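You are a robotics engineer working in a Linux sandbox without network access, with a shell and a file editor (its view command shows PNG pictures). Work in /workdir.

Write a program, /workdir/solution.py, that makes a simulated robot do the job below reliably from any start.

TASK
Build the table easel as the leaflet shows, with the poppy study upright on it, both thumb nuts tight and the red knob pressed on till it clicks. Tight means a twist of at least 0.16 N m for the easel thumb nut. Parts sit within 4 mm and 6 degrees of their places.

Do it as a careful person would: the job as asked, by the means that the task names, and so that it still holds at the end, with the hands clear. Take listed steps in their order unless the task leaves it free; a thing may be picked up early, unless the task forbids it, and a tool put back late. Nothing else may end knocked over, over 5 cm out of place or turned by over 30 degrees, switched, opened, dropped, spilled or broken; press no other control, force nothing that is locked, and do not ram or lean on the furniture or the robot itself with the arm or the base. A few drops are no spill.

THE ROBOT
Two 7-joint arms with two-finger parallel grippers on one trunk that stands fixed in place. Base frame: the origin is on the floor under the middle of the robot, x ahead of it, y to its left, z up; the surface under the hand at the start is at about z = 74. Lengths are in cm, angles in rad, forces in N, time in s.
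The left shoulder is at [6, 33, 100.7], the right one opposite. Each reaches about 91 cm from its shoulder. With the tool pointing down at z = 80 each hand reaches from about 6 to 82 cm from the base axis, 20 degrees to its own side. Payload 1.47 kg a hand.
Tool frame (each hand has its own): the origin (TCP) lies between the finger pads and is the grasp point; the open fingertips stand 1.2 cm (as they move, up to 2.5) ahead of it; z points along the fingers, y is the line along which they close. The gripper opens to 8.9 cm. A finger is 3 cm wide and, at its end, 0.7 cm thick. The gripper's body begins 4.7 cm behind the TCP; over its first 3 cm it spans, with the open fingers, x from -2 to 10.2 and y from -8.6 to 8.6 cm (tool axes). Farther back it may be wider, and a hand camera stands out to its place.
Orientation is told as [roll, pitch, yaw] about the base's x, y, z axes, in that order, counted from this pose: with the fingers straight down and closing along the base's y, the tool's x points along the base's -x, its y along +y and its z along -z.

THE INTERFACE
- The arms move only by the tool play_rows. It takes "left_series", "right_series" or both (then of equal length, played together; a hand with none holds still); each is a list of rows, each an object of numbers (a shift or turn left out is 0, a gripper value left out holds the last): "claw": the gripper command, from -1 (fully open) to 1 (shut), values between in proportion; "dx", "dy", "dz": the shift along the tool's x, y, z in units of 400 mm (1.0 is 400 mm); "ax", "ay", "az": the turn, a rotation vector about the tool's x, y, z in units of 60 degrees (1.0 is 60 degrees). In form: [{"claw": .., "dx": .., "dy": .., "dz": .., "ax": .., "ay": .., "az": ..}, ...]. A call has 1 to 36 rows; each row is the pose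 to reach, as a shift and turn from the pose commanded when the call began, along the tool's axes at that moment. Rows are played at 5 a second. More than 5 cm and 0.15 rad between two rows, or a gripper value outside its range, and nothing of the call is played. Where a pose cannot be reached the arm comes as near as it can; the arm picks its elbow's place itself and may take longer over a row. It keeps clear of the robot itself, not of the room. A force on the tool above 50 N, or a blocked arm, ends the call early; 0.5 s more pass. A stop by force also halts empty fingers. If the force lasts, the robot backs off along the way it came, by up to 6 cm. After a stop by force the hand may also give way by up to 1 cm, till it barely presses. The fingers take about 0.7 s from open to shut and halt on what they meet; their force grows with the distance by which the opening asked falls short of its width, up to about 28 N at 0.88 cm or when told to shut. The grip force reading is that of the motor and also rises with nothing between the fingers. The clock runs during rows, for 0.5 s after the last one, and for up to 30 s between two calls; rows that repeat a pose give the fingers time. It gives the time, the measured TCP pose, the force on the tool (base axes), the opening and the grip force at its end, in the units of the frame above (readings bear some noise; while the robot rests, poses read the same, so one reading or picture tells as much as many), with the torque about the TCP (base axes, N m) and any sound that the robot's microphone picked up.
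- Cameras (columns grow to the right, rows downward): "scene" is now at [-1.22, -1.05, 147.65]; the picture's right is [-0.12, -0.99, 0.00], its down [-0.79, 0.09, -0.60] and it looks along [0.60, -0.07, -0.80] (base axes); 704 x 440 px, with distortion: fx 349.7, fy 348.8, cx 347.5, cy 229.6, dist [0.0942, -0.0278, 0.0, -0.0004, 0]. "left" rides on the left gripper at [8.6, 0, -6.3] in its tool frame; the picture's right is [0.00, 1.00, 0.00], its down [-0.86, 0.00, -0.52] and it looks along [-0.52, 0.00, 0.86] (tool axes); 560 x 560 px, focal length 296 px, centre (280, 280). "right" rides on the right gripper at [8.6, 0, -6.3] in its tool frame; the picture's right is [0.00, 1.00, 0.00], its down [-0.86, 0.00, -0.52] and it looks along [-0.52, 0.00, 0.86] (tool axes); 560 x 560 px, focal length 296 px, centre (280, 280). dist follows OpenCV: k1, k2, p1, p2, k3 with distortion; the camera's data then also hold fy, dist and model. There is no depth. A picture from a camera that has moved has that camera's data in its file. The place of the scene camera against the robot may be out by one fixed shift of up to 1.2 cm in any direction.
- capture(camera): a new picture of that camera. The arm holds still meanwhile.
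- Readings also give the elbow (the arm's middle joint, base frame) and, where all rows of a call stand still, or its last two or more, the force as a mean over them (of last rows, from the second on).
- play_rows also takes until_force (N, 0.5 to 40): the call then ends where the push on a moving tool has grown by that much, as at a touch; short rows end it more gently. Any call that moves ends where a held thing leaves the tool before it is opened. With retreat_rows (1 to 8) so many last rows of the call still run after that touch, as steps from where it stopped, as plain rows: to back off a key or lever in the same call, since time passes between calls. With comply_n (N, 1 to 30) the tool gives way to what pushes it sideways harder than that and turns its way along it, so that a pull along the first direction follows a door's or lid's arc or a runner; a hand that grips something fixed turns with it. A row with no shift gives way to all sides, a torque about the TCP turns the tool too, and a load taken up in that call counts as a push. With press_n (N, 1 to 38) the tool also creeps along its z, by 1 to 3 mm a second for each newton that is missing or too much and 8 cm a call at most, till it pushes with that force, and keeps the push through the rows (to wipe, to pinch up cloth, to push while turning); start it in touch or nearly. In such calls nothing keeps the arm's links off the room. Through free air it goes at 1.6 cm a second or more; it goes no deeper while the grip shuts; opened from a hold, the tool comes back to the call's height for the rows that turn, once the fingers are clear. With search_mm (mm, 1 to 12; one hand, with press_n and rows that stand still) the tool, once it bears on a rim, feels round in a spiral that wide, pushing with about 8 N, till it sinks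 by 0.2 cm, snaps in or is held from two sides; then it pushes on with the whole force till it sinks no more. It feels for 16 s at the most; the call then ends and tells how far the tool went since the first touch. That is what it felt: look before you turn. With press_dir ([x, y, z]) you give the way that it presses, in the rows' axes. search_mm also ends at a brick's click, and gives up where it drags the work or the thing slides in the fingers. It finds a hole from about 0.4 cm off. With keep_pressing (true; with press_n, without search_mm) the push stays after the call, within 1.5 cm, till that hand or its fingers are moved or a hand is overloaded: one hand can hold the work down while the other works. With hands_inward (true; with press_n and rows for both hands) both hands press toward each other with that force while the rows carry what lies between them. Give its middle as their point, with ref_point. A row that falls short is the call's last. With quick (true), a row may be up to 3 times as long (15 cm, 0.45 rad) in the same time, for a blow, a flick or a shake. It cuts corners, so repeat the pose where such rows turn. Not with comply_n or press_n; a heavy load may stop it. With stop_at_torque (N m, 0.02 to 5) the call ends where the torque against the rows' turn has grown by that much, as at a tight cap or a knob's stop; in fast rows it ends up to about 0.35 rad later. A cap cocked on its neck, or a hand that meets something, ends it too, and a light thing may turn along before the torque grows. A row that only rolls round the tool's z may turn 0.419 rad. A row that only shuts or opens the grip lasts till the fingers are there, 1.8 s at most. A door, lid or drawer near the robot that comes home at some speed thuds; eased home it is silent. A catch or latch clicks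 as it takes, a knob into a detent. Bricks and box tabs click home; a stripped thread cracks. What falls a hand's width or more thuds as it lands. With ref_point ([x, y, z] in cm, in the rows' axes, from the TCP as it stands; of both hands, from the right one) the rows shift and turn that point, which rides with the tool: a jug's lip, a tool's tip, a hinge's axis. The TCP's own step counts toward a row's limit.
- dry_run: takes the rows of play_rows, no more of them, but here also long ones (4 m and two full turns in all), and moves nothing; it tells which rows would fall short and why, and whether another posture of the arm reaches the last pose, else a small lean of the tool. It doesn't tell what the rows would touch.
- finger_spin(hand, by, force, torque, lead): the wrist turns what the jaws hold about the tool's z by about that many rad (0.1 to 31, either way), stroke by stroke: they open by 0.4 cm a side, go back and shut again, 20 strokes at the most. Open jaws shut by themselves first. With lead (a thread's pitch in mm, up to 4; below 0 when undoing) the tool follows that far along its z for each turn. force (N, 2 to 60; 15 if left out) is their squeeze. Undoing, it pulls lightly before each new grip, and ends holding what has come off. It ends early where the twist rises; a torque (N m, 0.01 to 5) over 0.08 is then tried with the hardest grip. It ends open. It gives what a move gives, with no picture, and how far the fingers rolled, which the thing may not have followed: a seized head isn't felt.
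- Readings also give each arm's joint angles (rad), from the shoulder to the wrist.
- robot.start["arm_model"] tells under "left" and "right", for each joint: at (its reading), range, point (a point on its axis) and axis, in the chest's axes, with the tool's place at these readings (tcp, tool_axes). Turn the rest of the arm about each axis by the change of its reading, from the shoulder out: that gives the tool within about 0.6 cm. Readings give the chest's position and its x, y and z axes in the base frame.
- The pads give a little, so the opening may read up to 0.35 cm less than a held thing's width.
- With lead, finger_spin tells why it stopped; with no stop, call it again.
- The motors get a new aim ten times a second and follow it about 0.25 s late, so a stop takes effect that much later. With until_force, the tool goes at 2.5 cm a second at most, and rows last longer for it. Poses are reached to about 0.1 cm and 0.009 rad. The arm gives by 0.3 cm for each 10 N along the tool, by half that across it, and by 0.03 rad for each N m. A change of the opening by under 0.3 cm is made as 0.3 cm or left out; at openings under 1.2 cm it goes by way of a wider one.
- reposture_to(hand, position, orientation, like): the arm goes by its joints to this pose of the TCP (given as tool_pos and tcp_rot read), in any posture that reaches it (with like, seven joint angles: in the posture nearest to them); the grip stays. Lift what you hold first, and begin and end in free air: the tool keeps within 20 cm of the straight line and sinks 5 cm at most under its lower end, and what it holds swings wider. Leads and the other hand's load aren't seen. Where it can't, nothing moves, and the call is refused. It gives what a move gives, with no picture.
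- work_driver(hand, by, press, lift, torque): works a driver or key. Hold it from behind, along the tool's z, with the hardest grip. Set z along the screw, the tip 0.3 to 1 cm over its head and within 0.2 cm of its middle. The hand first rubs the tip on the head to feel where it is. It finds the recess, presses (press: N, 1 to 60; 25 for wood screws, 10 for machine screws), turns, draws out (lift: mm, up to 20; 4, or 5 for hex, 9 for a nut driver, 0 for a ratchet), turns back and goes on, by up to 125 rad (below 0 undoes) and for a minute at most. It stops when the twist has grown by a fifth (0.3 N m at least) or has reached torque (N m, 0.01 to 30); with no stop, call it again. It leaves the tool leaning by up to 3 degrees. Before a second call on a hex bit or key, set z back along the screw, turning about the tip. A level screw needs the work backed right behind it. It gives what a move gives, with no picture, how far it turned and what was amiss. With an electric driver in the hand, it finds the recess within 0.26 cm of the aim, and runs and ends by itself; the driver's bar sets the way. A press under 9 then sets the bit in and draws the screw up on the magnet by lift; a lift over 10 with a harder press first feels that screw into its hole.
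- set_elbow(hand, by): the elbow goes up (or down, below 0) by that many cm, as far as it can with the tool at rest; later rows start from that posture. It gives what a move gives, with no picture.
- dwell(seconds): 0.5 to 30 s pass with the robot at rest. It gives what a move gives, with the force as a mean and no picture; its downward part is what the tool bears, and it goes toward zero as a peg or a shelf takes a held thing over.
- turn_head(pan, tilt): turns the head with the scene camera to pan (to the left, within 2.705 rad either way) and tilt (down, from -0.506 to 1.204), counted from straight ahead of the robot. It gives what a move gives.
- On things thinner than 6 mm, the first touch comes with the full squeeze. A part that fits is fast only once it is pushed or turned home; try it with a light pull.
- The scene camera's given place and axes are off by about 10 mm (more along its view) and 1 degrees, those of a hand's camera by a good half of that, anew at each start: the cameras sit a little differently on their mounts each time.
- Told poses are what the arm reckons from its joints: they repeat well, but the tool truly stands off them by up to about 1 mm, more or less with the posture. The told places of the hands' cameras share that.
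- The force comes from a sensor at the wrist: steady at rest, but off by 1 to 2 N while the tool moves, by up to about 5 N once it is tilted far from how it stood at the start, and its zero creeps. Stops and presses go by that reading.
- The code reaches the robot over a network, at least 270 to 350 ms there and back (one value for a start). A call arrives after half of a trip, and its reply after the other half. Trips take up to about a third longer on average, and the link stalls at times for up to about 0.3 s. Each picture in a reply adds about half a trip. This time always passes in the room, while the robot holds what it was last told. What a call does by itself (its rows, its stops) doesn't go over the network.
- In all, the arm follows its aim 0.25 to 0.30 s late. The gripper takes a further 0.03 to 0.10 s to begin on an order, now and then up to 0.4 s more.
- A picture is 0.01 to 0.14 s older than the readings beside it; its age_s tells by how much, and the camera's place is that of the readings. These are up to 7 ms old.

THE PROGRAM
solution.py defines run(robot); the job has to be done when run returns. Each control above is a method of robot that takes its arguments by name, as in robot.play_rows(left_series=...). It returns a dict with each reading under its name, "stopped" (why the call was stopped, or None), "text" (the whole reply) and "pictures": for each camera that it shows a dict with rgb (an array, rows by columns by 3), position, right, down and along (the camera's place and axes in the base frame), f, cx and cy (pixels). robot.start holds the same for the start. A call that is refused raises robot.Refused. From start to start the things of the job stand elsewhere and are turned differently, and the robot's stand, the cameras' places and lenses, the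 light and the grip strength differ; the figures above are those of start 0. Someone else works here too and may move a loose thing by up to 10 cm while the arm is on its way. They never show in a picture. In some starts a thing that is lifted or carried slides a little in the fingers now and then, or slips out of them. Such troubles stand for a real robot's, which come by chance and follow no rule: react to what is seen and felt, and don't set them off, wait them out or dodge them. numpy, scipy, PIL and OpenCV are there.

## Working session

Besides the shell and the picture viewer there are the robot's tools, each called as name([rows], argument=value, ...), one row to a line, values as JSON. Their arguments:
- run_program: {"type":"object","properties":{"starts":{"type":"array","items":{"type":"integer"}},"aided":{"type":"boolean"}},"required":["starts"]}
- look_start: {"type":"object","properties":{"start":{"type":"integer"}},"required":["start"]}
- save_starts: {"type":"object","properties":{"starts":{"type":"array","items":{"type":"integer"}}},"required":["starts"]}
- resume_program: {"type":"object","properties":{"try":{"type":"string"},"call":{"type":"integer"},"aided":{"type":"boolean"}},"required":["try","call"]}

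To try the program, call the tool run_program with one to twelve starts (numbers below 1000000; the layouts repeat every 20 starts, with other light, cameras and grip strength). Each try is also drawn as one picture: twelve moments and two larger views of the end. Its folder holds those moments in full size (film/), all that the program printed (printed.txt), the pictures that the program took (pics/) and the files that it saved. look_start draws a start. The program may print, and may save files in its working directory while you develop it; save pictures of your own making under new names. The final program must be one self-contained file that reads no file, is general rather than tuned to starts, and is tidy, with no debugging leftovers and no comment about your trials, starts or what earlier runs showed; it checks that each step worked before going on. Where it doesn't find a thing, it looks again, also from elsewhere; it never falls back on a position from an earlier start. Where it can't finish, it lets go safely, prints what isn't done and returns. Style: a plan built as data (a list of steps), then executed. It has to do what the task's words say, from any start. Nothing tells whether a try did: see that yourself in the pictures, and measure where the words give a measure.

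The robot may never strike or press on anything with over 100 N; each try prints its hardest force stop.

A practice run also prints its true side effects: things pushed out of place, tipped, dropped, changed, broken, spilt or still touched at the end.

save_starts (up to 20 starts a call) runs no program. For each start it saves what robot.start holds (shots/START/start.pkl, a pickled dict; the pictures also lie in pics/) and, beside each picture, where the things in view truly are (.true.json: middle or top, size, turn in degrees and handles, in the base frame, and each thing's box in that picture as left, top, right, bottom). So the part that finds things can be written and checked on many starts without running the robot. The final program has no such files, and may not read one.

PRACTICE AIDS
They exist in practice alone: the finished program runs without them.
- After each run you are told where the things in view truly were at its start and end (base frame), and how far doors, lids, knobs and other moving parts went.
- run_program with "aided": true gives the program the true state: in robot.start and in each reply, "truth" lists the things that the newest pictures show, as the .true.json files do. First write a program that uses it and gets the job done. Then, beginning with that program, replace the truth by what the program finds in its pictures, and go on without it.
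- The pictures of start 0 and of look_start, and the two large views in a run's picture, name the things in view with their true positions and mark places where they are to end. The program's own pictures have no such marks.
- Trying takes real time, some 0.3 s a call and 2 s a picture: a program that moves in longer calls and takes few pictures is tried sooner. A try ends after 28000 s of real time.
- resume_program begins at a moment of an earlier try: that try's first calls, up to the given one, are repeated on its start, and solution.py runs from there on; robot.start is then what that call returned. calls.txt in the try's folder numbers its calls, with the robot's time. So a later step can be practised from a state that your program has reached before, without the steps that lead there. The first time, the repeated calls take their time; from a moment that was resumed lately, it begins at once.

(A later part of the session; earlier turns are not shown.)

run_program(starts=[64,65,66,67,68,69,70,71,72,73,74,75])

```text
start 64: the program ran to its end; ended at 557 s after 307 calls; force stops 0; side effects: none; picture: runs/022_start64/film.png
truly, at the start (base frame, cm): easel base middle [71.3, -14.6, 75.4], turned -91.0 degrees; easel upright middle [59.1, 26.7, 74.8], turned -86.0 degrees; easel brace middle [60.2, 6.4, 76.4], turned -90.0 degrees; shelf pin middle [57.5, -21.2, 76.0], turned -97.0 degrees; steel washer middle [56.6, -28.8, 75.6], turned -97.0 degrees; easel upright middle [53.8, 20.1, 74.8], turned -103.0 degrees; easel brace middle [70.2, 8.3, 76.4], turned -88.0 degrees; shelf pin middle [57.1, -25.0, 76.0], turned -97.0 degrees; steel washer middle [56.2, -32.6, 75.6], turned -97.0 degrees; easel ledge middle [57.0, -7.0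, 75.1], turned -85.0 degrees; easel mast middle [61.9, 13.0, 74.5], turned -86.0 degrees; easel cross rail middle [47.2, -1.3, 74.6], turned -81.0 degrees; poppy study board middle [74.5, -36.1, 81.5], turned -99.0 degrees; top clamp middle [86.0, 16.4, 74.9], turned 169.0 degrees; small water pot middle [65.1, -55.4, 76.5], turned -170.0 degrees; brush beaker middle [52.4, -39.8, 77.1], turned -9.0 degrees
truly, at the end (base frame, cm): easel base middle [59.1, -7.4, 75.4], turned -19.0 degrees; easel upright middle [66.9, -7.9, 84.6], turned 161.0 degrees; easel brace middle [67.8, -5.2, 77.2], turned -19.0 degrees; shelf pin middle [53.5, -21.0, 74.8], turned -90.0 degrees; steel washer middle [56.6, -28.8, 75.6], turned -97.0 degrees; easel upright middle [52.7, -3.0, 84.6], turned 161.0 degrees; easel brace middle [53.6, -0.3, 77.2], turned -19.0 degrees; shelf pin middle [57.1, -25.0, 76.0], turned -97.0 degrees; steel washer middle [56.2, -32.6, 75.6], turned -97.0 degrees; easel ledge middle [75.9, 27.0, 75.1], turned -120.0 degrees; easel mast middle [61.9, 13.0, 74.5], turned -86.0 degrees; easel cross rail middle [54.8, -45.1, 74.6], turned -120.0 degrees; poppy study board middle [74.5, -36.1, 81.5], turned -99.0 degrees; top clamp middle [86.0, 16.4, 74.9], turned 169.0 degrees; small water pot middle [65.1, -55.4, 76.5], turned -170.0 degrees; brush beaker middle [52.4, -39.8, 77.1], turned -9.0 degrees
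trouble: no hand can get at the pin
done up to left brace t 557.0 wall 1371

start 65: the program ran to its end; ended at 1290 s after 629 calls; force stops 0; side effects: none; picture: runs/022_start65/film.png
truly, at the start (base frame, cm): easel base middle [51.8, -8.9, 75.4], turned -65.0 degrees; easel upright middle [41.7, 33.2, 74.8], turned -77.0 degrees; easel brace middle [42.3, 8.7, 76.4], turned -92.0 degrees; shelf pin middle [29.9, -15.2, 76.0], turned -86.0 degrees; steel washer middle [30.4, -22.7, 75.6], turned -86.0 degrees; easel upright middle [34.0, 25.6, 74.8], turned -104.0 degrees; easel brace middle [59.5, 8.3, 76.4], turned -115.0 degrees; shelf pin middle [30.1, -18.9, 76.0], turned -86.0 degrees; steel washer middle [30.7, -26.5, 75.6], turned -86.0 degrees; easel ledge middle [34.5, 5.3, 75.1], turned -92.0 degrees; easel mast middle [39.0, 19.4, 74.5], turned -91.0 degrees; easel cross rail middle [25.9, 2.4, 74.6], turned -84.0 degrees; poppy study board middle [48.0, -33.4, 81.5], turned -122.0 degrees; top clamp middle [59.7, 31.0, 74.9], turned -50.0 degrees; small water pot middle [27.4, -38.2, 76.5], turned -22.0 degrees; brush beaker middle [20.9, -22.0, 77.1], turned -47.0 degrees
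truly, at the end (base frame, cm): easel base middle [54.7, -3.6, 75.4], turned 6.0 degrees; easel upright middle [47.0, -2.4, 84.6], turned -175.0 degrees; easel brace middle [61.6, 2.1, 77.2], turned 6.0 degrees; easel upright middle [61.9, -0.8, 84.6], turned 5.0 degrees; easel brace middle [46.7, 0.5, 77.2], turned 6.0 degrees; easel ledge middle [54.6, -2.6, 81.8], turned 6.0 degrees; easel mast middle [54.5, -1.6, 87.0], turned 6.0 degrees; easel cross rail middle [54.4, -1.7, 92.6], turned 7.0 degrees; poppy study board middle [54.7, -3.6, 88.9], turned 7.0 degrees; top clamp middle [54.6, -2.2, 96.1], turned 6.0 degrees; small water pot middle [48.3, -9.3, 77.3], turned -15.0 degrees; brush beaker middle [62.2, -7.8, 77.9], turned -151.0 degrees; easel thumb nut middle [47.0, -2.5, 94.1], turned 158.0 degrees; easel thumb nut middle [61.9, -0.8, 94.1], turned 95.0 degrees; mast knob middle [54.5, -1.6, 99.6], turned 26.0 degrees; green tube middle [30.7, 45.1, 74.8], turned 8.0 degrees
done up to brush beaker t 1290.2 wall 4374

start 66: the program ran to its end; ended at 1388 s after 609 calls; force stops 0; side effects: none; picture: runs/022_start66/film.png
truly, at the start (base frame, cm): easel base middle [62.0, -4.9, 75.4], turned -77.0 degrees; easel upright middle [47.6, 28.9, 74.8], turned -93.0 degrees; easel brace middle [61.7, 15.0, 76.4], turned -107.0 degrees; shelf pin middle [39.9, -16.3, 76.0], turned -66.0 degrees; steel washer middle [43.1, -23.2, 75.6], turned -66.0 degrees; easel upright middle [47.5, 24.3, 74.8], turned -91.0 degrees; easel brace middle [61.5, 10.8, 76.4], turned -88.0 degrees; shelf pin middle [41.5, -19.7, 76.0], turned -66.0 degrees; steel washer middle [44.6, -26.7, 75.6], turned -66.0 degrees; easel ledge middle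 [44.1, 4.1, 75.1], turned -85.0 degrees; easel mast middle [45.7, 17.4, 74.5], turned -92.0 degrees; easel cross rail middle [35.3, 0.9, 74.6], turned -91.0 degrees; poppy study board middle [59.5, -28.0, 81.5], turned -89.0 degrees; top clamp middle [61.5, 26.5, 74.9], turned 76.0 degrees; small water pot middle [61.9, -45.8, 76.5], turned -111.0 degrees; brush beaker middle [49.7, -48.0, 77.1], turned 25.0 degrees
truly, at the end (base frame, cm): easel base middle [54.9, -6.5, 75.4], turned 14.0 degrees; easel upright middle [47.1, -6.3, 84.7], turned -167.0 degrees; easel brace middle [61.0, 0.1, 77.2], turned 14.0 degrees; shelf pin middle [61.7, -2.8, 80.4], turned 14.0 degrees; steel washer middle [61.7, -2.8, 93.3], turned -120.0 degrees; easel upright middle [61.7, -2.8, 84.7], turned -168.0 degrees; easel brace middle [46.4, -3.5, 77.2], turned 14.0 degrees; steel washer middle [47.2, -6.4, 93.3], turned -10.0 degrees; easel ledge middle [54.6, -5.5, 81.8], turned 14.0 degrees; easel mast middle [54.4, -4.5, 87.0], turned -166.0 degrees; easel cross rail middle [54.4, -4.6, 92.6], turned -166.0 degrees; poppy study board middle [59.5, -28.1, 81.5], turned -90.0 degrees; top clamp middle [61.5, 26.5, 74.9], turned 76.0 degrees; small water pot middle [61.9, -45.8, 76.5], turned -111.0 degrees; brush beaker middle [49.7, -48.0, 77.1], turned 25.0 degrees; easel thumb nut middle [61.7, -2.8, 94.1], turned 153.0 degrees
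trouble: no hand can get at the study
done up to left thumb nut t 1388.0 wall 4314

start 67: the program ran to its end; ended at 1321 s after 624 calls; force stops 0; side effects: none; picture: runs/022_start67/film.png
truly, at the start (base frame, cm): easel base middle [59.3, -10.6, 75.4], turned -97.0 degrees; easel upright middle [54.2, 28.1, 74.8], turned -63.0 degrees; easel brace middle [54.4, 4.3, 76.4], turned -103.0 degrees; shelf pin middle [45.0, -18.1, 76.0], turned -94.0 degrees; steel washer middle [44.5, -25.7, 75.6], turned -94.0 degrees; easel upright middle [43.5, 17.6, 74.8], turned -94.0 degrees; easel brace middle [69.7, 8.3, 76.4], turned -106.0 degrees; shelf pin middle [44.7, -21.9, 76.0], turned -94.0 degrees; steel washer middle [44.2, -29.5, 75.6], turned -94.0 degrees; easel ledge middle [42.0, -1.2, 75.1], turned -85.0 degrees; easel mast middle [51.6, 12.2, 74.5], turned -93.0 degrees; easel cross rail middle [34.1, -3.0, 74.6], turned -87.0 degrees; poppy study board middle [62.2, -36.7, 81.5], turned -98.0 degrees; top clamp middle [83.8, 4.7, 74.9], turned -104.0 degrees; small water pot middle [46.6, -36.8, 76.5], turned -31.0 degrees; brush beaker middle [44.7, -46.3, 77.1], turned -44.0 degrees
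truly, at the end (base frame, cm): easel base middle [54.7, -6.7, 75.4], turned 0.0 degrees; easel upright middle [62.2, -4.7, 84.6], turned 178.0 degrees; easel brace middle [62.2, -1.8, 77.2], turned 0.0 degrees; easel upright middle [47.2, -4.7, 84.6], turned 179.0 degrees; easel brace middle [47.2, -1.8, 77.2], turned 0.0 degrees; easel ledge middle [54.7, -5.7, 81.8], turned 0.0 degrees; easel mast middle [54.7, -4.7, 87.0], turned 0.0 degrees; easel cross rail middle [54.7, -4.7, 92.6], turned 0.0 degrees; poppy study board middle [54.8, -6.7, 88.9], turned 0.0 degrees; top clamp middle [54.8, -5.2, 96.0], turned 0.0 degrees; small water pot middle [47.7, -11.6, 77.3], turned -143.0 degrees; brush beaker middle [61.7, -11.7, 77.9], turned -29.0 degrees; easel thumb nut middle [47.3, -4.7, 94.1], turned -76.0 degrees; mast knob middle [54.8, -4.6, 99.6], turned -98.0 degrees; green tube middle [40.7, 40.1, 74.8], turned 8.0 degrees; yellow putty middle [52.3, 39.5, 74.8], turned -82.0 degrees
done up to brush beaker t 1321.2 wall 4338

start 68: the program ran to its end; ended at 1303 s after 580 calls; force stops 0; side effects: none; picture: runs/022_start68/film.png
truly, at the start (base frame, cm): easel base middle [59.0, -10.1, 75.4], turned -83.0 degrees; easel upright middle [44.7, 27.4, 74.8], turned -90.0 degrees; easel brace middle [51.9, 6.7, 76.4], turned -126.0 degrees; shelf pin middle [41.8, -17.4, 76.0], turned -83.0 degrees; steel washer middle [42.7, -24.9, 75.6], turned -83.0 degrees; easel upright middle [52.8, 19.7, 74.8], turned -102.0 degrees; easel brace middle [62.1, 5.8, 76.4], turned -70.0 degrees; shelf pin middle [42.2, -21.2, 76.0], turned -83.0 degrees; steel washer middle [43.1, -28.7, 75.6], turned -83.0 degrees; easel ledge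 middle [38.9, 0.0, 75.1], turned 72.0 degrees; easel mast middle [50.0, 13.0, 74.5], turned -90.0 degrees; easel cross rail middle [34.1, -29.4, 74.6], turned -99.0 degrees; poppy study board middle [64.8, -40.0, 81.5], turned -111.0 degrees; top clamp middle [66.5, 25.0, 74.9], turned 84.0 degrees; small water pot middle [49.3, -45.3, 76.5], turned -28.0 degrees; brush beaker middle [50.8, -35.9, 77.1], turned 172.0 degrees
truly, at the end (base frame, cm): easel base middle [53.8, -7.3, 75.4], turned -21.0 degrees; easel upright middle [61.5, -8.1, 84.6], turned 158.0 degrees; easel brace middle [62.5, -5.4, 77.2], turned -21.0 degrees; shelf pin middle [47.5, -2.9, 80.4], turned -24.0 degrees; easel upright middle [47.5, -2.8, 84.6], turned 158.0 degrees; easel brace middle [48.5, -0.1, 77.2], turned -21.0 degrees; shelf pin middle [61.5, -8.2, 80.4], turned -25.0 degrees; easel ledge middle [54.1, -6.4, 81.8], turned -21.0 degrees; easel mast middle [54.5, -5.5, 87.0], turned 159.0 degrees; easel cross rail middle [54.4, -5.5, 92.6], turned -21.0 degrees; poppy study board middle [53.8, -7.3, 88.9], turned -21.0 degrees; top clamp middle [54.4, -6.0, 96.0], turned -21.0 degrees; small water pot middle [45.5, -9.6, 77.3], turned -45.0 degrees; brush beaker middle [58.6, -14.5, 77.9], turned -177.0 degrees; easel thumb nut middle [61.5, -8.1, 94.1], turned 147.0 degrees; easel thumb nut middle [47.5, -2.9, 94.1], turned -82.0 degrees
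done up to brush beaker t 1302.8 wall 4181

start 69: the program ran to its end; ended at 1535 s after 911 calls; force stops 0; side effects: none; picture: runs/022_start69/film.png
truly, at the start (base frame, cm): easel base middle [70.8, -2.4, 75.4], turned -15.0 degrees; easel upright middle [63.8, 30.9, 74.8], turned -91.0 degrees; easel brace middle [63.7, 10.5, 76.4], turned -94.0 degrees; shelf pin middle [48.8, -16.4, 76.0], turned -90.0 degrees; steel washer middle [48.8, -24.0, 75.6], turned -90.0 degrees; easel upright middle [63.3, 24.4, 74.8], turned -95.0 degrees; easel brace middle [72.3, 10.6, 76.4], turned -95.0 degrees; shelf pin middle [48.8, -20.2, 76.0], turned -90.0 degrees; steel washer middle [48.8, -27.8, 75.6], turned -90.0 degrees; easel ledge middle [53.8, 0.5, 75.1], turned -90.0 degrees; easel mast middle [62.8, 14.6, 74.5], turned -88.0 degrees; easel cross rail middle [47.1, 2.4, 74.6], turned -85.0 degrees; poppy study board middle [66.0, -31.9, 81.5], turned -66.0 degrees; top clamp middle [88.8, 19.6, 74.9], turned -10.0 degrees; small water pot middle [56.4, -44.6, 76.5], turned -166.0 degrees; brush beaker middle [56.0, -36.4, 77.1], turned 39.0 degrees
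truly, at the end (base frame, cm): easel base middle [53.7, -2.1, 75.4], turned -19.0 degrees; easel upright middle [47.3, 2.2, 84.7], turned -109.0 degrees; easel brace middle [62.4, 0.1, 77.2], turned -19.0 degrees; shelf pin middle [61.5, -2.7, 80.4], turned -19.0 degrees; steel washer middle [48.8, -23.7, 75.6], turned -90.0 degrees; easel upright middle [61.5, -2.6, 84.6], turned 161.0 degrees; easel brace middle [48.2, 4.9, 77.2], turned -19.0 degrees; shelf pin middle [48.7, -16.1, 76.0], turned 91.0 degrees; steel washer middle [48.9, -27.5, 75.6], turned -90.0 degrees; easel ledge middle [45.8, 24.1, 75.1], turned -90.0 degrees; easel mast middle [62.8, 14.6, 74.5], turned -88.0 degrees; easel cross rail middle [64.0, -48.0, 74.6], turned -150.0 degrees; poppy study board middle [66.0, -31.9, 81.5], turned -66.0 degrees; top clamp middle [88.8, 19.6, 74.9], turned -10.0 degrees; small water pot middle [56.4, -44.6, 76.5], turned -166.0 degrees; brush beaker middle [56.0, -36.4, 77.1], turned 39.0 degrees
trouble: the pin does not go in
done up to right pin t 1535.0 wall 4332

start 70: the program ran to its end; ended at 1269 s after 587 calls; force stops 0; side effects: none; picture: runs/022_start70/film.png
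truly, at the start (base frame, cm): easel base middle [63.2, -8.7, 75.4], turned -79.0 degrees; easel upright middle [46.7, 31.5, 74.8], turned -83.0 degrees; easel brace middle [53.2, 8.7, 76.4], turned -70.0 degrees; shelf pin middle [43.6, -15.3, 76.0], turned -96.0 degrees; steel washer middle [42.8, -22.8, 75.6], turned -96.0 degrees; easel upright middle [49.8, 23.9, 74.8], turned -81.0 degrees; easel brace middle [68.9, 10.4, 76.4], turned -107.0 degrees; shelf pin middle [43.2, -19.1, 76.0], turned -96.0 degrees; steel washer middle [42.4, -26.6, 75.6], turned -96.0 degrees; easel ledge middle [43.2, 2.7, 75.1], turned -94.0 degrees; easel mast middle [49.6, 17.0, 74.5], turned -83.0 degrees; easel cross rail middle [33.4, 17.4, 74.6], turned 88.0 degrees; poppy study board middle [61.4, -30.2, 81.5], turned -87.0 degrees; top clamp middle [70.5, 16.2, 74.9], turned -8.0 degrees; small water pot middle [52.8, -33.7, 76.5], turned -154.0 degrees; brush beaker middle [53.1, -44.5, 77.1], turned 32.0 degrees
truly, at the end (base frame, cm): easel base middle [58.9, -6.9, 75.4], turned -23.0 degrees; easel upright middle [66.5, -8.0, 84.6], turned -25.0 degrees; easel brace middle [67.7, -5.4, 77.2], turned -23.0 degrees; easel upright middle [52.8, -2.1, 84.6], turned 155.0 degrees; easel brace middle [53.9, 0.6, 77.2], turned -23.0 degrees; shelf pin middle [52.8, -2.0, 80.4], turned -31.0 degrees; easel ledge middle [59.2, -5.9, 81.8], turned -23.0 degrees; easel mast middle [59.7, -5.0, 87.0], turned 157.0 degrees; easel cross rail middle [59.7, -5.1, 92.6], turned 157.0 degrees; poppy study board middle [58.9, -6.8, 88.9], turned -23.0 degrees; top clamp middle [59.5, -5.5, 96.0], turned -23.0 degrees; small water pot middle [50.5, -8.6, 77.3], turned -176.0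 degrees; brush beaker middle [63.3, -14.2, 77.9], turned 25.0 degrees; easel thumb nut middle [52.8, -2.1, 94.1], turned -97.0 degrees; easel thumb nut middle [66.5, -8.0, 94.1], turned 56.0 degrees; mast knob middle [59.7, -5.0, 99.6], turned 160.0 degrees
done up to brush beaker t 1269.0 wall 4423

start 71: the program ran to its end; ended at 1263 s after 571 calls; force stops 0; side effects: none; picture: runs/022_start71/film.png
truly, at the start (base frame, cm): easel base middle [56.5, -4.7, 75.4], turned 78.0 degrees; easel upright middle [47.1, 29.2, 74.8], turned -100.0 degrees; easel brace middle [47.8, 13.9, 76.4], turned -106.0 degrees; shelf pin middle [33.3, -24.3, 76.0], turned -77.0 degrees; steel washer middle [35.0, -31.7, 75.6], turned -77.0 degrees; easel upright middle [42.7, 24.3, 74.8], turned -90.0 degrees; easel brace middle [56.8, 13.7, 76.4], turned -97.0 degrees; shelf pin middle [34.1, -28.0, 76.0], turned -77.0 degrees; steel washer middle [35.9, -35.4, 75.6], turned -77.0 degrees; easel ledge middle [40.5, 2.8, 75.1], turned -94.0 degrees; easel mast middle [45.8, 19.6, 74.5], turned -94.0 degrees; easel cross rail middle [32.4, 6.2, 74.6], turned -79.0 degrees; poppy study board middle [63.8, -35.6, 81.5], turned -81.0 degrees; top clamp middle [63.5, 13.4, 74.9], turned -64.0 degrees; small water pot middle [55.9, -24.6, 76.5], turned -90.0 degrees; brush beaker middle [54.0, -34.8, 77.1], turned 147.0 degrees
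truly, at the end (base frame, cm): easel base middle [59.4, -8.8, 75.4], turned -5.0 degrees; easel upright middle [52.2, -6.2, 84.6], turned 174.0 degrees; easel brace middle [67.3, -4.6, 77.2], turned -5.0 degrees; easel brace middle [52.4, -3.3, 77.2], turned -5.0 degrees; easel ledge middle [59.5, -7.8, 81.8], turned -5.0 degrees; easel mast middle [59.6, -6.8, 87.0], turned 175.0 degrees; easel cross rail middle [59.6, -6.9, 92.6], turned -5.0 degrees; poppy study board middle [59.5, -8.8, 88.9], turned -5.0 degrees; top clamp middle [59.7, -7.4, 96.0], turned -5.0 degrees; small water pot middle [52.1, -13.2, 77.3], turned -95.0 degrees; brush beaker middle [66.0, -14.4, 77.9], turned 131.0 degrees; easel thumb nut middle [52.2, -6.3, 94.1], turned 74.0 degrees; mast knob middle [59.7, -6.8, 99.6], turned -90.0 degrees; green tube middle [35.7, 45.1, 74.8], turned 8.0 degrees; pin holder middle [34.6, -29.7, 75.0], turned -77.0 degrees; yellow putty middle [47.3, 44.5, 74.8], turned -82.0 degrees
done up to brush beaker t 1262.9 wall 4194

start 72: the program ran to its end; ended at 1442 s after 683 calls; force stops 0; side effects: none; picture: runs/022_start72/film.png
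truly, at the start (base frame, cm): easel base middle [49.6, -8.5, 75.4], turned 86.0 degrees; easel upright middle [32.7, 29.0, 74.8], turned -95.0 degrees; easel brace middle [52.1, 15.1, 76.4], turned -82.0 degrees; shelf pin middle [29.2, -17.0, 76.0], turned -87.0 degrees; steel washer middle [29.5, -24.6, 75.6], turned -87.0 degrees; easel upright middle [37.3, 22.7, 74.8], turned -91.0 degrees; easel brace middle [53.8, 8.5, 76.4], turned -121.0 degrees; shelf pin middle [29.4, -20.8, 76.0], turned -87.0 degrees; steel washer middle [29.7, -28.4, 75.6], turned -87.0 degrees; easel ledge middle [33.8, 3.6, 75.1], turned 73.0 degrees; easel mast middle [34.2, 18.1, 74.5], turned -88.0 degrees; easel cross rail middle [23.3, -1.8, 74.6], turned 92.0 degrees; poppy study board middle [41.5, -31.4, 81.5], turned -106.0 degrees; top clamp middle [59.4, 24.7, 74.9], turned 22.0 degrees; small water pot middle [25.4, -36.6, 76.5], turned -60.0 degrees; brush beaker middle [54.0, -30.6, 77.1], turned 163.0 degrees
truly, at the end (base frame, cm): easel base middle [48.8, -10.4, 75.4], turned 19.0 degrees; easel upright middle [41.1, -11.0, 84.6], turned -162.0 degrees; easel brace middle [40.2, -8.2, 77.2], turned 19.0 degrees; easel upright middle [55.2, -6.0, 84.6], turned 18.0 degrees; easel brace middle [54.3, -3.3, 77.2], turned 20.0 degrees; easel ledge middle [48.5, -9.4, 81.8], turned 19.0 degrees; easel mast middle [48.2, -8.4, 87.0], turned -161.0 degrees; easel cross rail middle [48.2, -8.5, 92.6], turned -161.0 degrees; poppy study board middle [48.8, -10.3, 88.9], turned 19.0 degrees; top clamp middle [48.3, -8.9, 96.0], turned 19.0 degrees; small water pot middle [43.8, -17.4, 77.3], turned -40.0 degrees; easel thumb nut middle [55.2, -6.0, 94.1], turned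 80.0 degrees; easel thumb nut middle [41.1, -11.0, 94.1], turned 55.0 degrees; mast knob middle [48.2, -8.4, 99.6], turned 176.0 degrees; green tube middle [30.7, 45.1, 74.8], turned 8.0 degrees; yellow putty middle [42.3, 44.5, 74.8], turned -82.0 degrees
done up to brush beaker t 1441.7 wall 4702

start 73: the program ran to its end; ended at 1301 s after 617 calls; force stops 0; side effects: none; picture: runs/022_start73/film.png
truly, at the start (base frame, cm): easel base middle [52.3, -10.3, 75.4], turned -86.0 degrees; easel upright middle [39.2, 32.3, 74.8], turned -87.0 degrees; easel brace middle [46.5, 4.7, 76.4], turned -97.0 degrees; shelf pin middle [37.4, -15.8, 76.0], turned -119.0 degrees; steel washer middle [33.7, -22.5, 75.6], turned -119.0 degrees; easel upright middle [42.0, 25.0, 74.8], turned -82.0 degrees; easel brace middle [53.0, 6.3, 76.4], turned -101.0 degrees; shelf pin middle [35.6, -19.2, 76.0], turned -119.0 degrees; steel washer middle [31.9, -25.8, 75.6], turned -119.0 degrees; easel ledge middle [37.7, 1.5, 75.1], turned -91.0 degrees; easel mast middle [47.3, 19.0, 74.5], turned -88.0 degrees; easel cross rail middle [32.1, 5.7, 74.6], turned 89.0 degrees; poppy study board middle [63.6, -34.0, 81.5], turned -96.0 degrees; top clamp middle [65.7, 26.1, 74.9], turned 101.0 degrees; small water pot middle [30.4, -8.5, 76.5], turned 80.0 degrees; brush beaker middle [35.3, -42.6, 77.1], turned -167.0 degrees
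truly, at the end (base frame, cm): easel base middle [52.2, -3.9, 75.4], turned -6.0 degrees; easel upright middle [45.0, -1.1, 84.6], turned 172.0 degrees; easel brace middle [60.2, 0.2, 77.2], turned -6.0 degrees; shelf pin middle [59.9, -2.6, 80.4], turned -7.0 degrees; steel washer middle [44.9, -1.2, 93.3], turned -76.0 degrees; easel upright middle [59.8, -2.7, 84.6], turned 173.0 degrees; easel brace middle [45.3, 1.8, 77.2], turned -6.0 degrees; shelf pin middle [45.0, -1.3, 80.4], turned -6.0 degrees; steel washer middle [59.8, -2.7, 93.3], turned -75.0 degrees; easel ledge middle [52.3, -2.9, 81.8], turned -6.0 degrees; easel mast middle [52.4, -1.9, 87.0], turned -6.0 degrees; easel cross rail middle [52.4, -1.9, 92.6], turned -6.0 degrees; poppy study board middle [52.3, -3.8, 88.9], turned -6.0 degrees; top clamp middle [52.4, -2.4, 96.0], turned -6.0 degrees; small water pot middle [44.7, -8.0, 77.3], turned 29.0 degrees; brush beaker middle [58.6, -9.6, 77.9], turned -153.0 degrees
done up to brush beaker t 1301.2 wall 4490

start 74: the program ran to its end; ended at 1389 s after 661 calls; force stops 0; side effects: none; picture: runs/022_start74/film.png
truly, at the start (base frame, cm): easel base middle [70.8, -5.5, 75.4], turned 80.0 degrees; easel upright middle [56.7, 28.6, 74.8], turned -81.0 degrees; easel brace middle [63.4, 10.0, 76.4], turned -72.0 degrees; shelf pin middle [48.6, -13.8, 76.0], turned -108.0 degrees; steel washer middle [46.3, -21.1, 75.6], turned -108.0 degrees; easel upright middle [58.3, 23.6, 74.8], turned -90.0 degrees; easel brace middle [78.1, 11.1, 76.4], turned -89.0 degrees; shelf pin middle [47.5, -17.5, 76.0], turned -108.0 degrees; steel washer middle [45.2, -24.7, 75.6], turned -108.0 degrees; easel ledge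 middle [53.5, 4.2, 75.1], turned -97.0 degrees; easel mast middle [62.0, 18.7, 74.5], turned -84.0 degrees; easel cross rail middle [45.7, 4.3, 74.6], turned -91.0 degrees; poppy study board middle [60.9, -30.6, 81.5], turned -107.0 degrees; top clamp middle [68.1, 37.9, 74.9], turned 177.0 degrees; small water pot middle [51.7, -44.0, 76.5], turned -168.0 degrees; brush beaker middle [78.0, -32.2, 77.1], turned 12.0 degrees
truly, at the end (base frame, cm): easel base middle [54.1, 1.9, 75.4], turned 17.0 degrees; easel upright middle [60.6, 6.1, 84.6], turned -164.0 degrees; easel brace middle [59.8, 8.9, 77.2], turned 17.0 degrees; shelf pin middle [60.7, 6.0, 80.4], turned 16.0 degrees; easel upright middle [46.4, 1.6, 84.6], turned -164.0 degrees; easel brace middle [45.5, 4.4, 77.2], turned 17.0 degrees; shelf pin middle [46.4, 1.5, 80.4], turned 18.0 degrees; easel ledge middle [53.8, 2.9, 81.8], turned 17.0 degrees; easel mast middle [53.6, 3.9, 87.0], turned -163.0 degrees; easel cross rail middle [53.6, 3.8, 92.6], turned -163.0 degrees; poppy study board middle [54.1, 2.0, 88.9], turned 17.0 degrees; top clamp middle [53.8, 3.4, 96.1], turned 17.0 degrees; small water pot middle [48.9, -4.9, 77.3], turned -152.0 degrees; brush beaker middle [62.3, -0.8, 77.9], turned 41.0 degrees; easel thumb nut middle [46.5, 1.6, 94.1], turned -66.0 degrees; easel thumb nut middle [60.6, 6.0, 94.1], turned 15.0 degrees
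done up to brush beaker t 1388.6 wall 4581

start 75: the program ran to its end; ended at 1404 s after 640 calls; force stops 0; side effects: none; picture: runs/022_start75/film.png
truly, at the start (base frame, cm): easel base middle [55.7, -8.6, 75.4], turned -91.0 degrees; easel upright middle [38.3, 24.9, 74.8], turned -108.0 degrees; easel brace middle [42.4, 6.6, 76.4], turned -91.0 degrees; shelf pin middle [33.8, -23.0, 76.0], turned -97.0 degrees; steel washer middle [33.0, -30.6, 75.6], turned -97.0 degrees; easel upright middle [41.8, 16.9, 74.8], turned -92.0 degrees; easel brace middle [60.0, 6.0, 76.4], turned -96.0 degrees; shelf pin middle [33.4, -26.8, 76.0], turned -97.0 degrees; steel washer middle [32.5, -34.4, 75.6], turned -97.0 degrees; easel ledge middle [40.1, -7.8, 75.1], turned -98.0 degrees; easel mast middle [51.1, 10.6, 74.5], turned -92.0 degrees; easel cross rail middle [31.0, -9.6, 74.6], turned -82.0 degrees; poppy study board middle [57.0, -33.8, 81.5], turned -63.0 degrees; top clamp middle [61.4, 27.9, 74.9], turned -31.0 degrees; small water pot middle [43.5, -30.8, 76.5], turned 131.0 degrees; brush beaker middle [35.5, -44.5, 77.1], turned 64.0 degrees
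truly, at the end (base frame, cm): easel base middle [52.5, -10.4, 75.4], turned -5.0 degrees; easel upright middle [45.2, -7.8, 84.6], turned 174.0 degrees; easel brace middle [60.4, -6.2, 77.2], turned -5.0 degrees; easel upright middle [60.1, -9.1, 84.6], turned 174.0 degrees; easel brace middle [45.4, -4.9, 77.2], turned -5.0 degrees; easel ledge middle [52.6, -9.4, 81.8], turned -5.0 degrees; easel mast middle [52.7, -8.4, 87.0], turned -5.0 degrees; easel cross rail middle [52.6, -8.5, 92.6], turned -4.0 degrees; poppy study board middle [52.5, -10.4, 88.9], turned -5.0 degrees; top clamp middle [52.7, -8.9, 96.0], turned -5.0 degrees; small water pot middle [45.1, -14.8, 77.3], turned -29.0 degrees; brush beaker middle [59.1, -16.0, 77.9], turned 96.0 degrees; easel thumb nut middle [60.1, -9.1, 94.1], turned 179.0 degrees; easel thumb nut middle [45.2, -7.8, 94.1], turned 124.0 degrees; mast knob middle [52.7, -8.4, 99.6], turned -140.0 degrees; green tube middle [35.7, 40.1, 74.8], turned 8.0 degrees
done up to brush beaker t 1403.3 wall 4864
```

```bash
cd /workdir; for n in 64 65 66 67 68 69 70 71 72 73 74 75; do echo "== $n"; grep -E "TROUBLE|GAVE UP|CRASH|found again|missed|relay|regrip|hand over|making room|clearing|review:|no way" runs/022_start$n/dbg.txt | cut -c1-170; done
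```

```text
== 64
  18   39.1 clearing ledge
  34   80.3 clearing rail
  51  110.5 clearing brace
  83  159.1 found again: base [59.837 -9.    74.006] [ 0.001 -0.     1.   ] True
 151  275.5 refused reposture_to it found no way there; nothing moved
 192  336.1 relay brace
 200  348.2 regrip brace
 238  409.4 TROUBLE the pin slipped out of the fingers
 250  426.7 found again: pin [ 53.567 -21.015  74.795] [-0.653  0.153 -0.741] False
 250  426.7 relay pin
 250  426.7 TROUBLE no hand can get at the pin
 252  426.7 relay pin
 252  426.7 TROUBLE no hand can get at the pin
 267  465.7 relay pin
 277  481.6 found again: pin [ 53.622 -21.007  74.84 ] [0.123 0.146 0.982] False
 277  481.6 TROUBLE no hand can get at the pin
 291  518.0 relay pin
 291  518.0 TROUBLE no hand can get at the pin
 305  550.7 relay pin
 305  550.7 TROUBLE no hand can get at the pin
 305  550.7 GAVE UP Traceback (most recent call last):
== 65
  32   70.2 found again: base [54.841 -4.902 74.009] [0.002 0.001 1.   ] True
 125  227.3 relay brace
 134  242.9 regrip brace
 172  304.1 TROUBLE the left arm was stopped or went astray
 222  388.3 missed
 262  447.9 TROUBLE the ledge slipped out of the fingers
 268  450.9 found again: ledge [35.465  5.057 74.01 ] [-0.001  0.001  1.   ] True
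 339  575.9 missed
 345  580.2 found again: rail [28.176 -2.316 73.999] [0. 0. 1.] True
== 66
  19   43.4 clearing ledge
  56  120.2 found again: base [56.05  -8.795 73.967] [-0. -0.  1.] True
 110  206.8 refused reposture_to it found no way there; nothing moved
 113  209.8 refused reposture_to it found no way there; nothing moved
 143  271.0 refused reposture_to it found no way there; nothing moved
 159  303.5 relay brace
 168  317.1 regrip brace
 214  384.6 refused reposture_to it found no way there; nothing moved
 218  390.9 refused reposture_to it found no way there; nothing moved
 247  433.3 refused reposture_to it found no way there; nothing moved
 315  547.6 refused reposture_to it found no way there; nothing moved
 489 1102.2 TROUBLE the study slipped out of the fingers
 501 1119.8 found again: study [ 92.497 -39.917  81.74 ] [-0.687  0.691 -0.222] False
 501 1119.8 relay study
 538 1214.2 TROUBLE the study cannot be found
 540 1214.2 relay study
 577 1312.6 TROUBLE the study cannot be found
 591 1349.4 relay study
 591 1349.4 TROUBLE no hand can get at the study
 593 1349.4 relay study
 593 1349.4 TROUBLE no hand can get at the study
 607 1383.0 relay study
 607 1383.0 TROUBLE no hand can get at the study
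 607 1383.0 GAVE UP Traceback (most recent call last):
== 67
  18   40.9 clearing ledge
  33   81.8 clearing brace
  65  133.5 found again: base [55.338 -9.012 74.014] [-0.     0.001  1.   ] True
  86  165.9 refused reposture_to it found no way there; nothing moved
 110  207.6 missed
 116  212.4 found again: upright [34.295 25.148 74.791] [-0.001 -1.     0.   ] True
 126  226.8 refused reposture_to it found no way there; nothing moved
 168  301.5 relay brace
 177  316.4 regrip brace
 223  389.3 refused reposture_to it found no way there; nothing moved
 502 1124.5 relay clamp
 512 1142.7 regrip clamp
== 68
  35   86.7 found again: base [54.75  -9.625 74.015] [-0. -0.  1.] True
  84  166.3 refused reposture_to it found no way there; nothing moved
 129  255.4 relay brace
 137  267.4 regrip brace
 222  409.2 relay ledge
 235  432.9 regrip ledge
== 69
  20   44.0 clearing ledge
  38   90.2 clearing rail
  73  148.1 missed
 108  196.6 found again: upright [57.349 29.973 74.804] [-1. -0.  0.] True
 135  235.7 relay brace
 145  253.6 regrip brace
 175  310.5 relay brace
 183  322.9 regrip brace
 226  387.4 refused reposture_to it found no way there; nothing moved
 260  436.6 refused reposture_to it found no way there; nothing moved
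 334  544.6 TROUBLE in put_in the pin does not go in
 336  548.5 TROUBLE the pin does not go in
 370  602.5 found again: base [53.963 -4.221 73.907] [-0.002 -0.003  1.   ] True
 370  602.5 review: rail is doubtful
 378  617.8 TROUBLE the pin is not in its place
 389  633.7 found again: pin [49.486  1.658 77.1  ] [0.041 0.038 0.998] False
 389  633.7 review: nut is doubtful
 389  633.7 relay pin
 400  657.2 regrip pin
 420  689.7 refused reposture_to it found no way there; nothing moved
 551  914.9 TROUBLE in put_in the pin does not go in
 553  918.6 TROUBLE the pin does not go in
 664 1109.4 TROUBLE in put_in the pin does not go in
 666 1113.4 TROUBLE the pin does not go in
 780 1308.2 TROUBLE in put_in the pin does not go in
 782 1312.2 TROUBLE the pin does not go in
 893 1503.7 TROUBLE in put_in the pin does not go in
 895 1508.2 TROUBLE the pin does not go in
 895 1508.2 GAVE UP Traceback (most recent call last):
 897 1510.0 refused reposture_to it found no way there; nothing moved
 899 1512.2 refused reposture_to it found no way there; nothing moved
== 70
  35   77.7 found again: base [59.785 -9.698 74.005] [ 0.    -0.001  1.   ] True
  47   98.2 relay upright
  55  109.9 regrip upright
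 140  260.6 relay brace
 149  275.7 regrip brace
 191  349.8 refused reposture_to it found no way there; nothing moved
 192  349.8 refused reposture_to it found no way there; nothing moved
 195  355.2 refused reposture_to it found no way there; nothing moved
 197  357.6 refused reposture_to it found no way there; nothing moved
== 71
  34   81.0 found again: base [57.578 -7.461 73.986] [ 0.001 -0.001  1.   ] True
  83  159.3 refused reposture_to it found no way there; nothing moved
 165  304.8 refused reposture_to it found no way there; nothing moved
 167  308.3 refused reposture_to it found no way there; nothing moved
 225  402.3 regrip ledge
 269  479.6 refused reposture_to it found no way there; nothing moved
== 72
  32   74.5 found again: base [ 48.322 -11.869  73.994] [-0.001 -0.002  1.   ] True
 100  188.9 relay brace
 112  211.1 regrip brace
 147  269.2 relay brace
 156  286.6 regrip brace
 236  414.2 refused reposture_to it found no way there; nothing moved
 237  414.2 refused reposture_to it found no way there; nothing moved
 295  509.5 refused reposture_to it found no way there; nothing moved
 455 1048.8 TROUBLE the right arm was stopped or went astray
 575 1247.5 found again: beaker [ 52.281 -40.031  80.197] [ 0. -0. -1.] True
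 575 1247.5 relay beaker
 583 1261.1 regrip beaker
 583 1261.1 hand over beaker
 589 1273.0 refused reposture_to it found no way there; nothing moved
 591 1276.2 refused reposture_to it found no way there; nothing moved
 593 1278.1 refused reposture_to it found no way there; nothing moved
 602 1292.2 regrip beaker
 603 1296.8 TROUBLE the right arm was stopped or went astray
 623 1336.7 regrip beaker
 646 1378.9 found again: beaker [52.856 23.958 80.194] [ 0.  0. -1.] True
 646 1378.9 relay beaker
 654 1390.0 regrip beaker
 654 1390.0 hand over beaker
== 73
  18   40.7 clearing ledge
  36   87.6 clearing brace
  77  159.2 found again: base [52.976 -6.329 73.977] [0.002 0.001 1.   ] True
 124  232.2 refused reposture_to it found no way there; nothing moved
 312  541.7 refused reposture_to it found no way there; nothing moved
 314  543.8 refused reposture_to it found no way there; nothing moved
== 74
  19   41.9 clearing ledge
  38   89.9 clearing rail
  56  121.2 clearing brace
 175  315.7 relay brace
 184  332.2 regrip brace
 231  411.2 refused reposture_to it found no way there; nothing moved
 322  563.9 refused reposture_to it found no way there; nothing moved
 452  780.8 TROUBLE the nut slipped out of the fingers
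 458  783.9 found again: nut [ 76.003 -58.208  74.   ] [-0. -0.  1.] True
 484  961.5 relay nut
 493  976.6 regrip nut
== 75
  18   42.2 clearing ledge
  59  130.5 found again: base [ 53.061 -12.417  73.983] [0.003 0.001 1.   ] True
 108  213.4 refused reposture_to it found no way there; nothing moved
 150  298.5 relay brace
 159  313.8 regrip brace
 201  381.0 refused reposture_to it found no way there; nothing moved
 204  384.3 refused reposture_to it found no way there; nothing moved
```

```bash
cd /workdir && grep -vE "measured|   +(left|right) (play_rows|reposture_to) None" runs/022_start64/dbg.txt | awk '$1>=225 && $1<=256' | cut -c1-200 | head -90; sed -n '/^23[0-9]/p' runs/022_start64/calls.txt | cut -c1-260 | head -20; cat sh.py
```

```text
 225  390.0    left play_rows stopped in row 10 (left hand): the force on the tool changed by as much as was asked; the commanded pose now lies on the row's line, as far along as the tool got force [0
 225  390.0 pushed 1.960 of 2.400
 225  390.0 left 0.036
 230  394.3 seated left brace [ 0.008  0.018  0.002  0.001  0.004 -0.001] share 0.886 0.500 True
 230  394.3 STATE left brace
 230  394.3 ==== STEP right pin
 230  394.3 grasp pin right 0 1.140 [ 54.139 -20.774  77.629]
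 233  401.2 off by [0.068 0.011]
 236  405.8 still there 45 0.778 #64
 238  409.4 TROUBLE the pin slipped out of the fingers
 244  412.5       pin [ 50.801 -20.526  74.   ] [-0.  0.  1.] True 0.341 0.371 0.500 73
 244  412.5       pin [ 50.677 -20.509  74.002] [0. 0. 1.] True 0.341 0.363 0.500 77
 244  412.5       pin [ 50.714 -20.522  74.002] [ 0. -0.  1.] True 0.341 0.358 0.500 73
 244  412.5       pin [ 50.684 -20.504  74.002] [-0.  0.  1.] True 0.341 0.364 0.500 77
 250  426.7       pin [ 52.008 -20.743  74.001] [ 0. -0.  1.] True 0.441 0.446 0.500 134
 250  426.7       pin [ 52.003 -20.744  74.001] [-0.  0.  1.] True 0.441 0.449 0.500 136
 250  426.7       pin [ 53.54  -20.649  73.999] [-0.  0.  1.] True 0.441 0.522 0.500 96
 250  426.7       pin [ 53.611 -20.663  74.   ] [ 0. -0.  1.] True 0.441 0.479 0.500 99
 250  426.7       pin [ 53.574 -21.016  74.803] [-0.714  0.16  -0.681] False 0.819 0.823 0.500 142
 250  426.7       pin [ 53.567 -21.015  74.795] [-0.653  0.153 -0.741] False 0.819 0.826 0.500 144
 250  426.7       pin [ 54.896 -21.408  76.651] [ 0.085 -0.987 -0.138] False 0.774 0.360 0.500 111
 250  426.7       pin [ 54.718 -21.192  74.573] [0.979 0.082 0.188] False 0.751 0.623 0.500 80
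 250  426.7       pin [ 54.458 -21.163  74.949] [ 0.713 -0.105  0.693] False 0.751 0.725 0.500 129
 250  426.7       pin [ 54.663 -21.173  75.322] [-0.759 -0.64  -0.121] False 0.715 0.629 0.500 137
 250  426.7       pin [ 54.927 -21.234  76.552] [ 0.237 -0.83  -0.504] False 0.675 0.492 0.500 112
 250  426.7       pin [ 53.559 -21.013  74.797] [ 0.85  -0.152 -0.505] False 0.660 0.838 0.500 136
 250  426.7       pin [ 53.56  -21.014  74.797] [ 0.986 -0.162 -0.025] False 0.660 0.862 0.500 138
 250  426.7 found again: pin [ 53.567 -21.015  74.795] [-0.653  0.153 -0.741] False
 250  426.7 relay pin
 250  426.7 TROUBLE no hand can get at the pin
 252  426.7 relay pin
 252  426.7 TROUBLE no hand can get at the pin
230 397.6 s reposture_to
231 401.2 s reposture_to
232 401.5 s capture
233 403.0 s play_rows
234 405.8 s play_rows
235 406.1 s capture
236 407.8 s play_rows
237 409.4 s play_rows
238 410.9 s play_rows
239 412.5 s play_rows
"""sh.py rundir n [n...] : overlays of measurement numbers (show.pkl) -> v/s.png ; options -s scale -f (full frame)"""
from dev import *
a=sys.argv[1:]; scale=3; full='-f' in a; a=[x for x in a if x!='-f']; raw='-r' in a; a=[x for x in a if x!='-r']; box=None
if '-s' in a: i=a.index('-s'); scale=float(a[i+1]); del a[i:i+2]
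if '-b' in a: i=a.index('-b'); box=int(a[i+1]); del a[i:i+2]
ims=[];labs=[]
for x in a:
    if not x.lstrip('c').isdigit():
        d=x if x.startswith('runs') else 'runs/'+x; L={e[0]:e for e in log(d)}; S={}
        if os.path.exists(d+'/show.pkl'):
            f=open(d+'/show.pkl','rb')
            while 1:
                try: n,o=pickle.load(f); S[n]=o
                except Exception: break
        continue
    for call,ss in (S[int(x)] if x.isdigit() else [(int(x[1:]),[])]):
        im=cv2.imread(L[call][3]['file']); im=cv2.resize(im,None,fx=scale,fy=scale,interpolation=cv2.INTER_CUBIC); im=(255*(im/255.)**.8).astype(np.uint8).copy()
        for px,miss,trust in ss if not raw else []:
            for p,m,t in zip(px,miss,trust): cv2.circle(im,tuple(np.round(((p+.5)*scale-.5)*16).astype(int)),14,(0,255,0) if abs(m)<1.2 and t>.3 else (0,0,255),-1,cv2.LINE_AA,4)
        if not ss and x.isdigit() and not full: continue
        if ss and not full:
            p=ss[0][0]; lo=p.min(0)-35; hi=p.max(0)+35
            if box: c=(lo+hi)/2; lo=c-box/2; hi=c+box/2
            lo=(np.maximum(lo,0)*scale).astype(int); hi=(hi*scale).astype(int); im=im[lo[1]:hi[1],lo[0]:hi[0]]
        ims.append(im); labs.append(f'{d[5:]} #{x} c{call}')
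tile(ims,'v/s.png',1700,labs)
```

View /workdir/runs/022_start64/film.png

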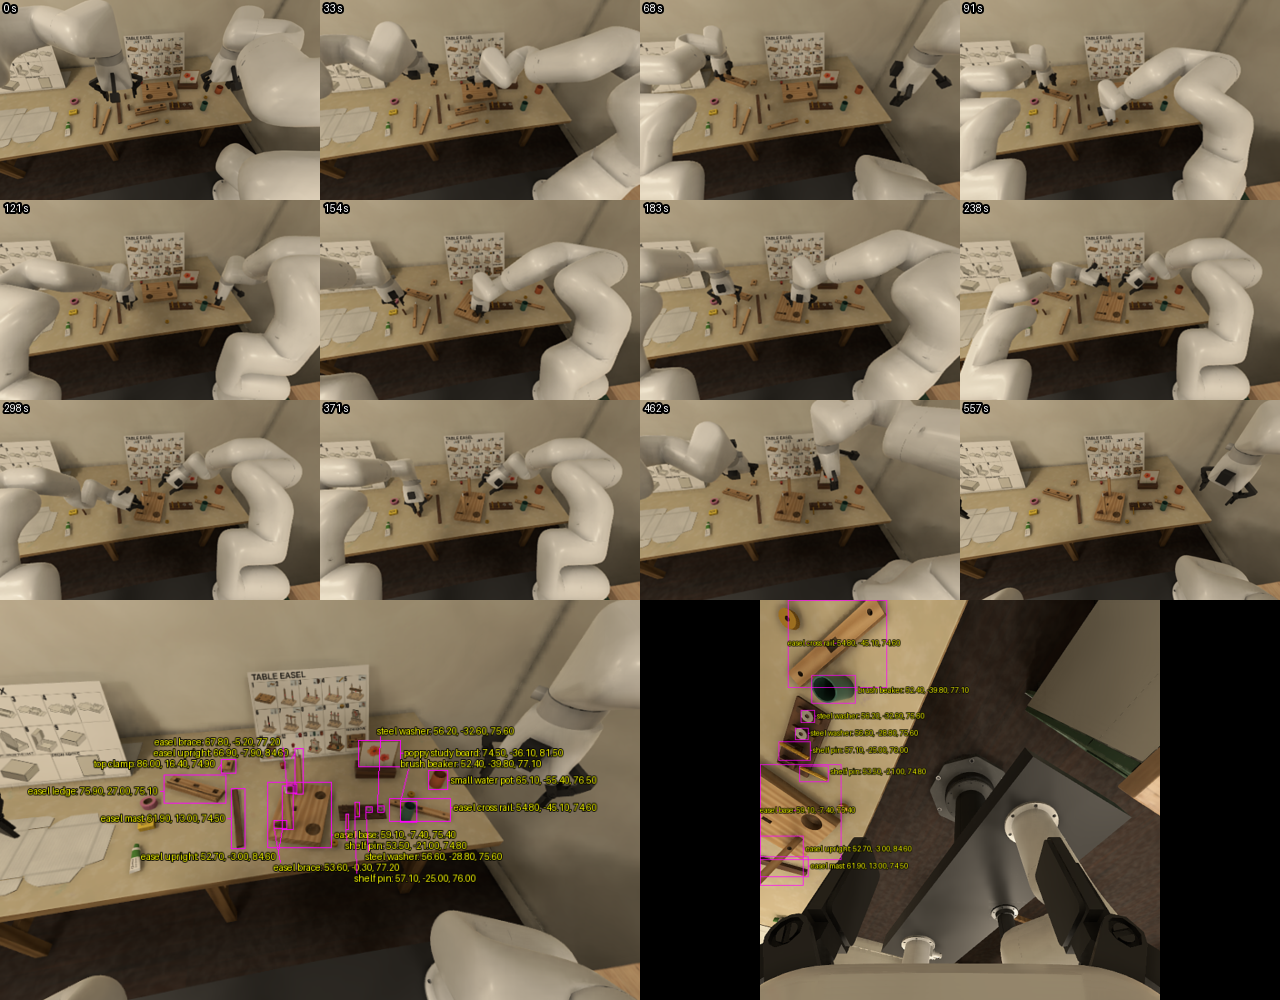

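```bash
cd /workdir && grep -E "measured" runs/022_start64/dbg.txt | awk '$1>=232 && $1<=280' | grep -E "pin|tray" | cut -c1-160; cat rp.py; python3 - <<'E'
from dev import *
L=log('runs/022_start64')
print([(e[0],e[1]) for e in L if 240<=e[0]<=280 and e[1]=='capture'])
E
python3 sh.py 022_start64 c232 c235 c246 c248 c250 -s 1.0
```

```text
 233  401.2 measured [[pin [47] 0.960]] 1.000 #63
 250  426.7 measured [[tray [24 233 100 108 94] 0.840]] 1.000 #69
 250  426.7 measured [[pin [19 49 21 19 20] 0.790]] 1.000 #70
 267  465.7 measured [[tray [37 79 26 106 117 94] 0.870]] 1.000 #89
 267  465.7 measured [[pin [17 19 20 21 20 24] 0.670]] 1.000 #90
 267  465.7 measured [[pin [17 19 20 21 20 24] 0.680]] 3.000 #91
 267  465.7 measured [[pin [17 17 19 22 20 25] 0.860]] 9.000 #92
 267  465.7 measured [[pin [16 18 0 19 23 20] 0.790]] 1.000 #93
 269  469.3 measured [[pin [48] 0.480]] 1.000 #105
 269  469.3 measured [[pin [48] 0.500]] 3.000 #106
 269  469.3 measured [[pin [48] 0.500]] 9.000 #107
 277  481.6 measured [[tray [26 214 130 133 98] 0.890]] 1.000 #111
 277  481.6 measured [[pin [0 46 26 22 20] 0.940]] 1.000 #112
"""replay helpers: rebuilds views from a run's log"""
from dev import *
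VERB=[1]
def LOG(*a):
    if VERB[0]: print(*[np.round(x,3).tolist() if isinstance(x,(float,np.ndarray,np.floating)) else x for x in a])
def SHOW(*a): return ''
exec(compile(source(),'all.py','exec')); open('all.py','w').write(source())
class Replay:
    class Refused(Exception): pass
    def __init__(s,d):
        s.d=d if d.startswith('runs') else 'runs/'+d; s.o=log(s.d); s.start=s.o[0][3]; s.L={e[0]:e for e in s.o}
        if 'left' not in s.start.get('pictures',{}): s.start['pictures']={k:dict(position=[0,0,0],right=X,down=Y,along=Z) for k in('left','right')}
        s.b=Builder(s)
        for a in s.b.arms:
            if gap(a.mount.T,CAMERA)[0]>5: a.mount.T=a.mount.nominal=a.mount.home=CAMERA
    def state(s,name):
        st=pickle.load(open(f'{s.d}/state_{name}.pkl','rb')); b=s.b; sc=b.scene
        for t,(c,g,o,seat) in zip(sc.things,st['things']):
            t.carrier=sc.base if c=='base' else None; t.offset=o; t.seat=seat
            if g is not None: t.guess=Guess(g[1]); t.guess.T=g[0]
        sc.top,sc.bare,sc.near_edge,b.site=st['top'],st['bare'],st['edge'],st['site']
        b.built={k:sc.things[i] for k,i in st['built'].items()}
        for a,T in zip(b.arms,st['mounts']): a.mount.T=T if abs(T[:3,3]).max()>5 else a.mount.nominal@T
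        s.at(st['call']); return b
    def at(s,n):
        e=[e for e in s.o if e[0]<=n and isinstance(e[3],dict) and 'left_tool_pos' in e[3]][-1]
        for a in s.b.arms: a.read(e[3]); a.aim=a.tool
    def capture(s,camera): return {'pictures':{camera:picture(s.d,s.L[s.n])}}
    def view(s,n):
        s.at(n); s.n=n; arm=s.b.arms[s.L[n][2]['camera']=='right']; v=arm.capture(s.b.other(arm)); v.call=n; v.side=arm.side; return v
    def captures(s,a=0,b=1e9): return [e[0] for e in s.o if e[1]=='capture' and a<=e[0]<=b]
[(241, 'capture'), (242, 'capture'), (243, 'capture'), (244, 'capture'), (246, 'capture'), (248, 'capture'), (250, 'capture'), (251, 'capture'), (252, 'capture'), (253, 'capture'), (254, 'capture'), (257, 'capture'), (259, 'capture'), (261, 'capture'), (263, 'capture'), (265, 'capture'), (267, 'capture'), (269, 'capture'), (270, 'capture'), (271, 'capture'), (273, 'capture'), (275, 'capture'), (277, 'capture'), (278, 'capture'), (279, 'capture')]Traceback (most recent call last):
  File "/workdir/sh.py", line 17, in <module>
    im=cv2.imread(L[call][3]['file']); im=cv2.resize(im,None,fx=scale,fy=scale,interpolation=cv2.INTER_CUBIC); im=(255*(im/255.)**.8).astype(np.uint8).copy()
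                  ~~~~~~~~~~^^^^^^^^
KeyError: 'file'
```

```bash
cd /workdir && python3 sh.py 022_start64 63 64 69 112 -s 2.5 -b 220 -r
```

```text
(no output)
```

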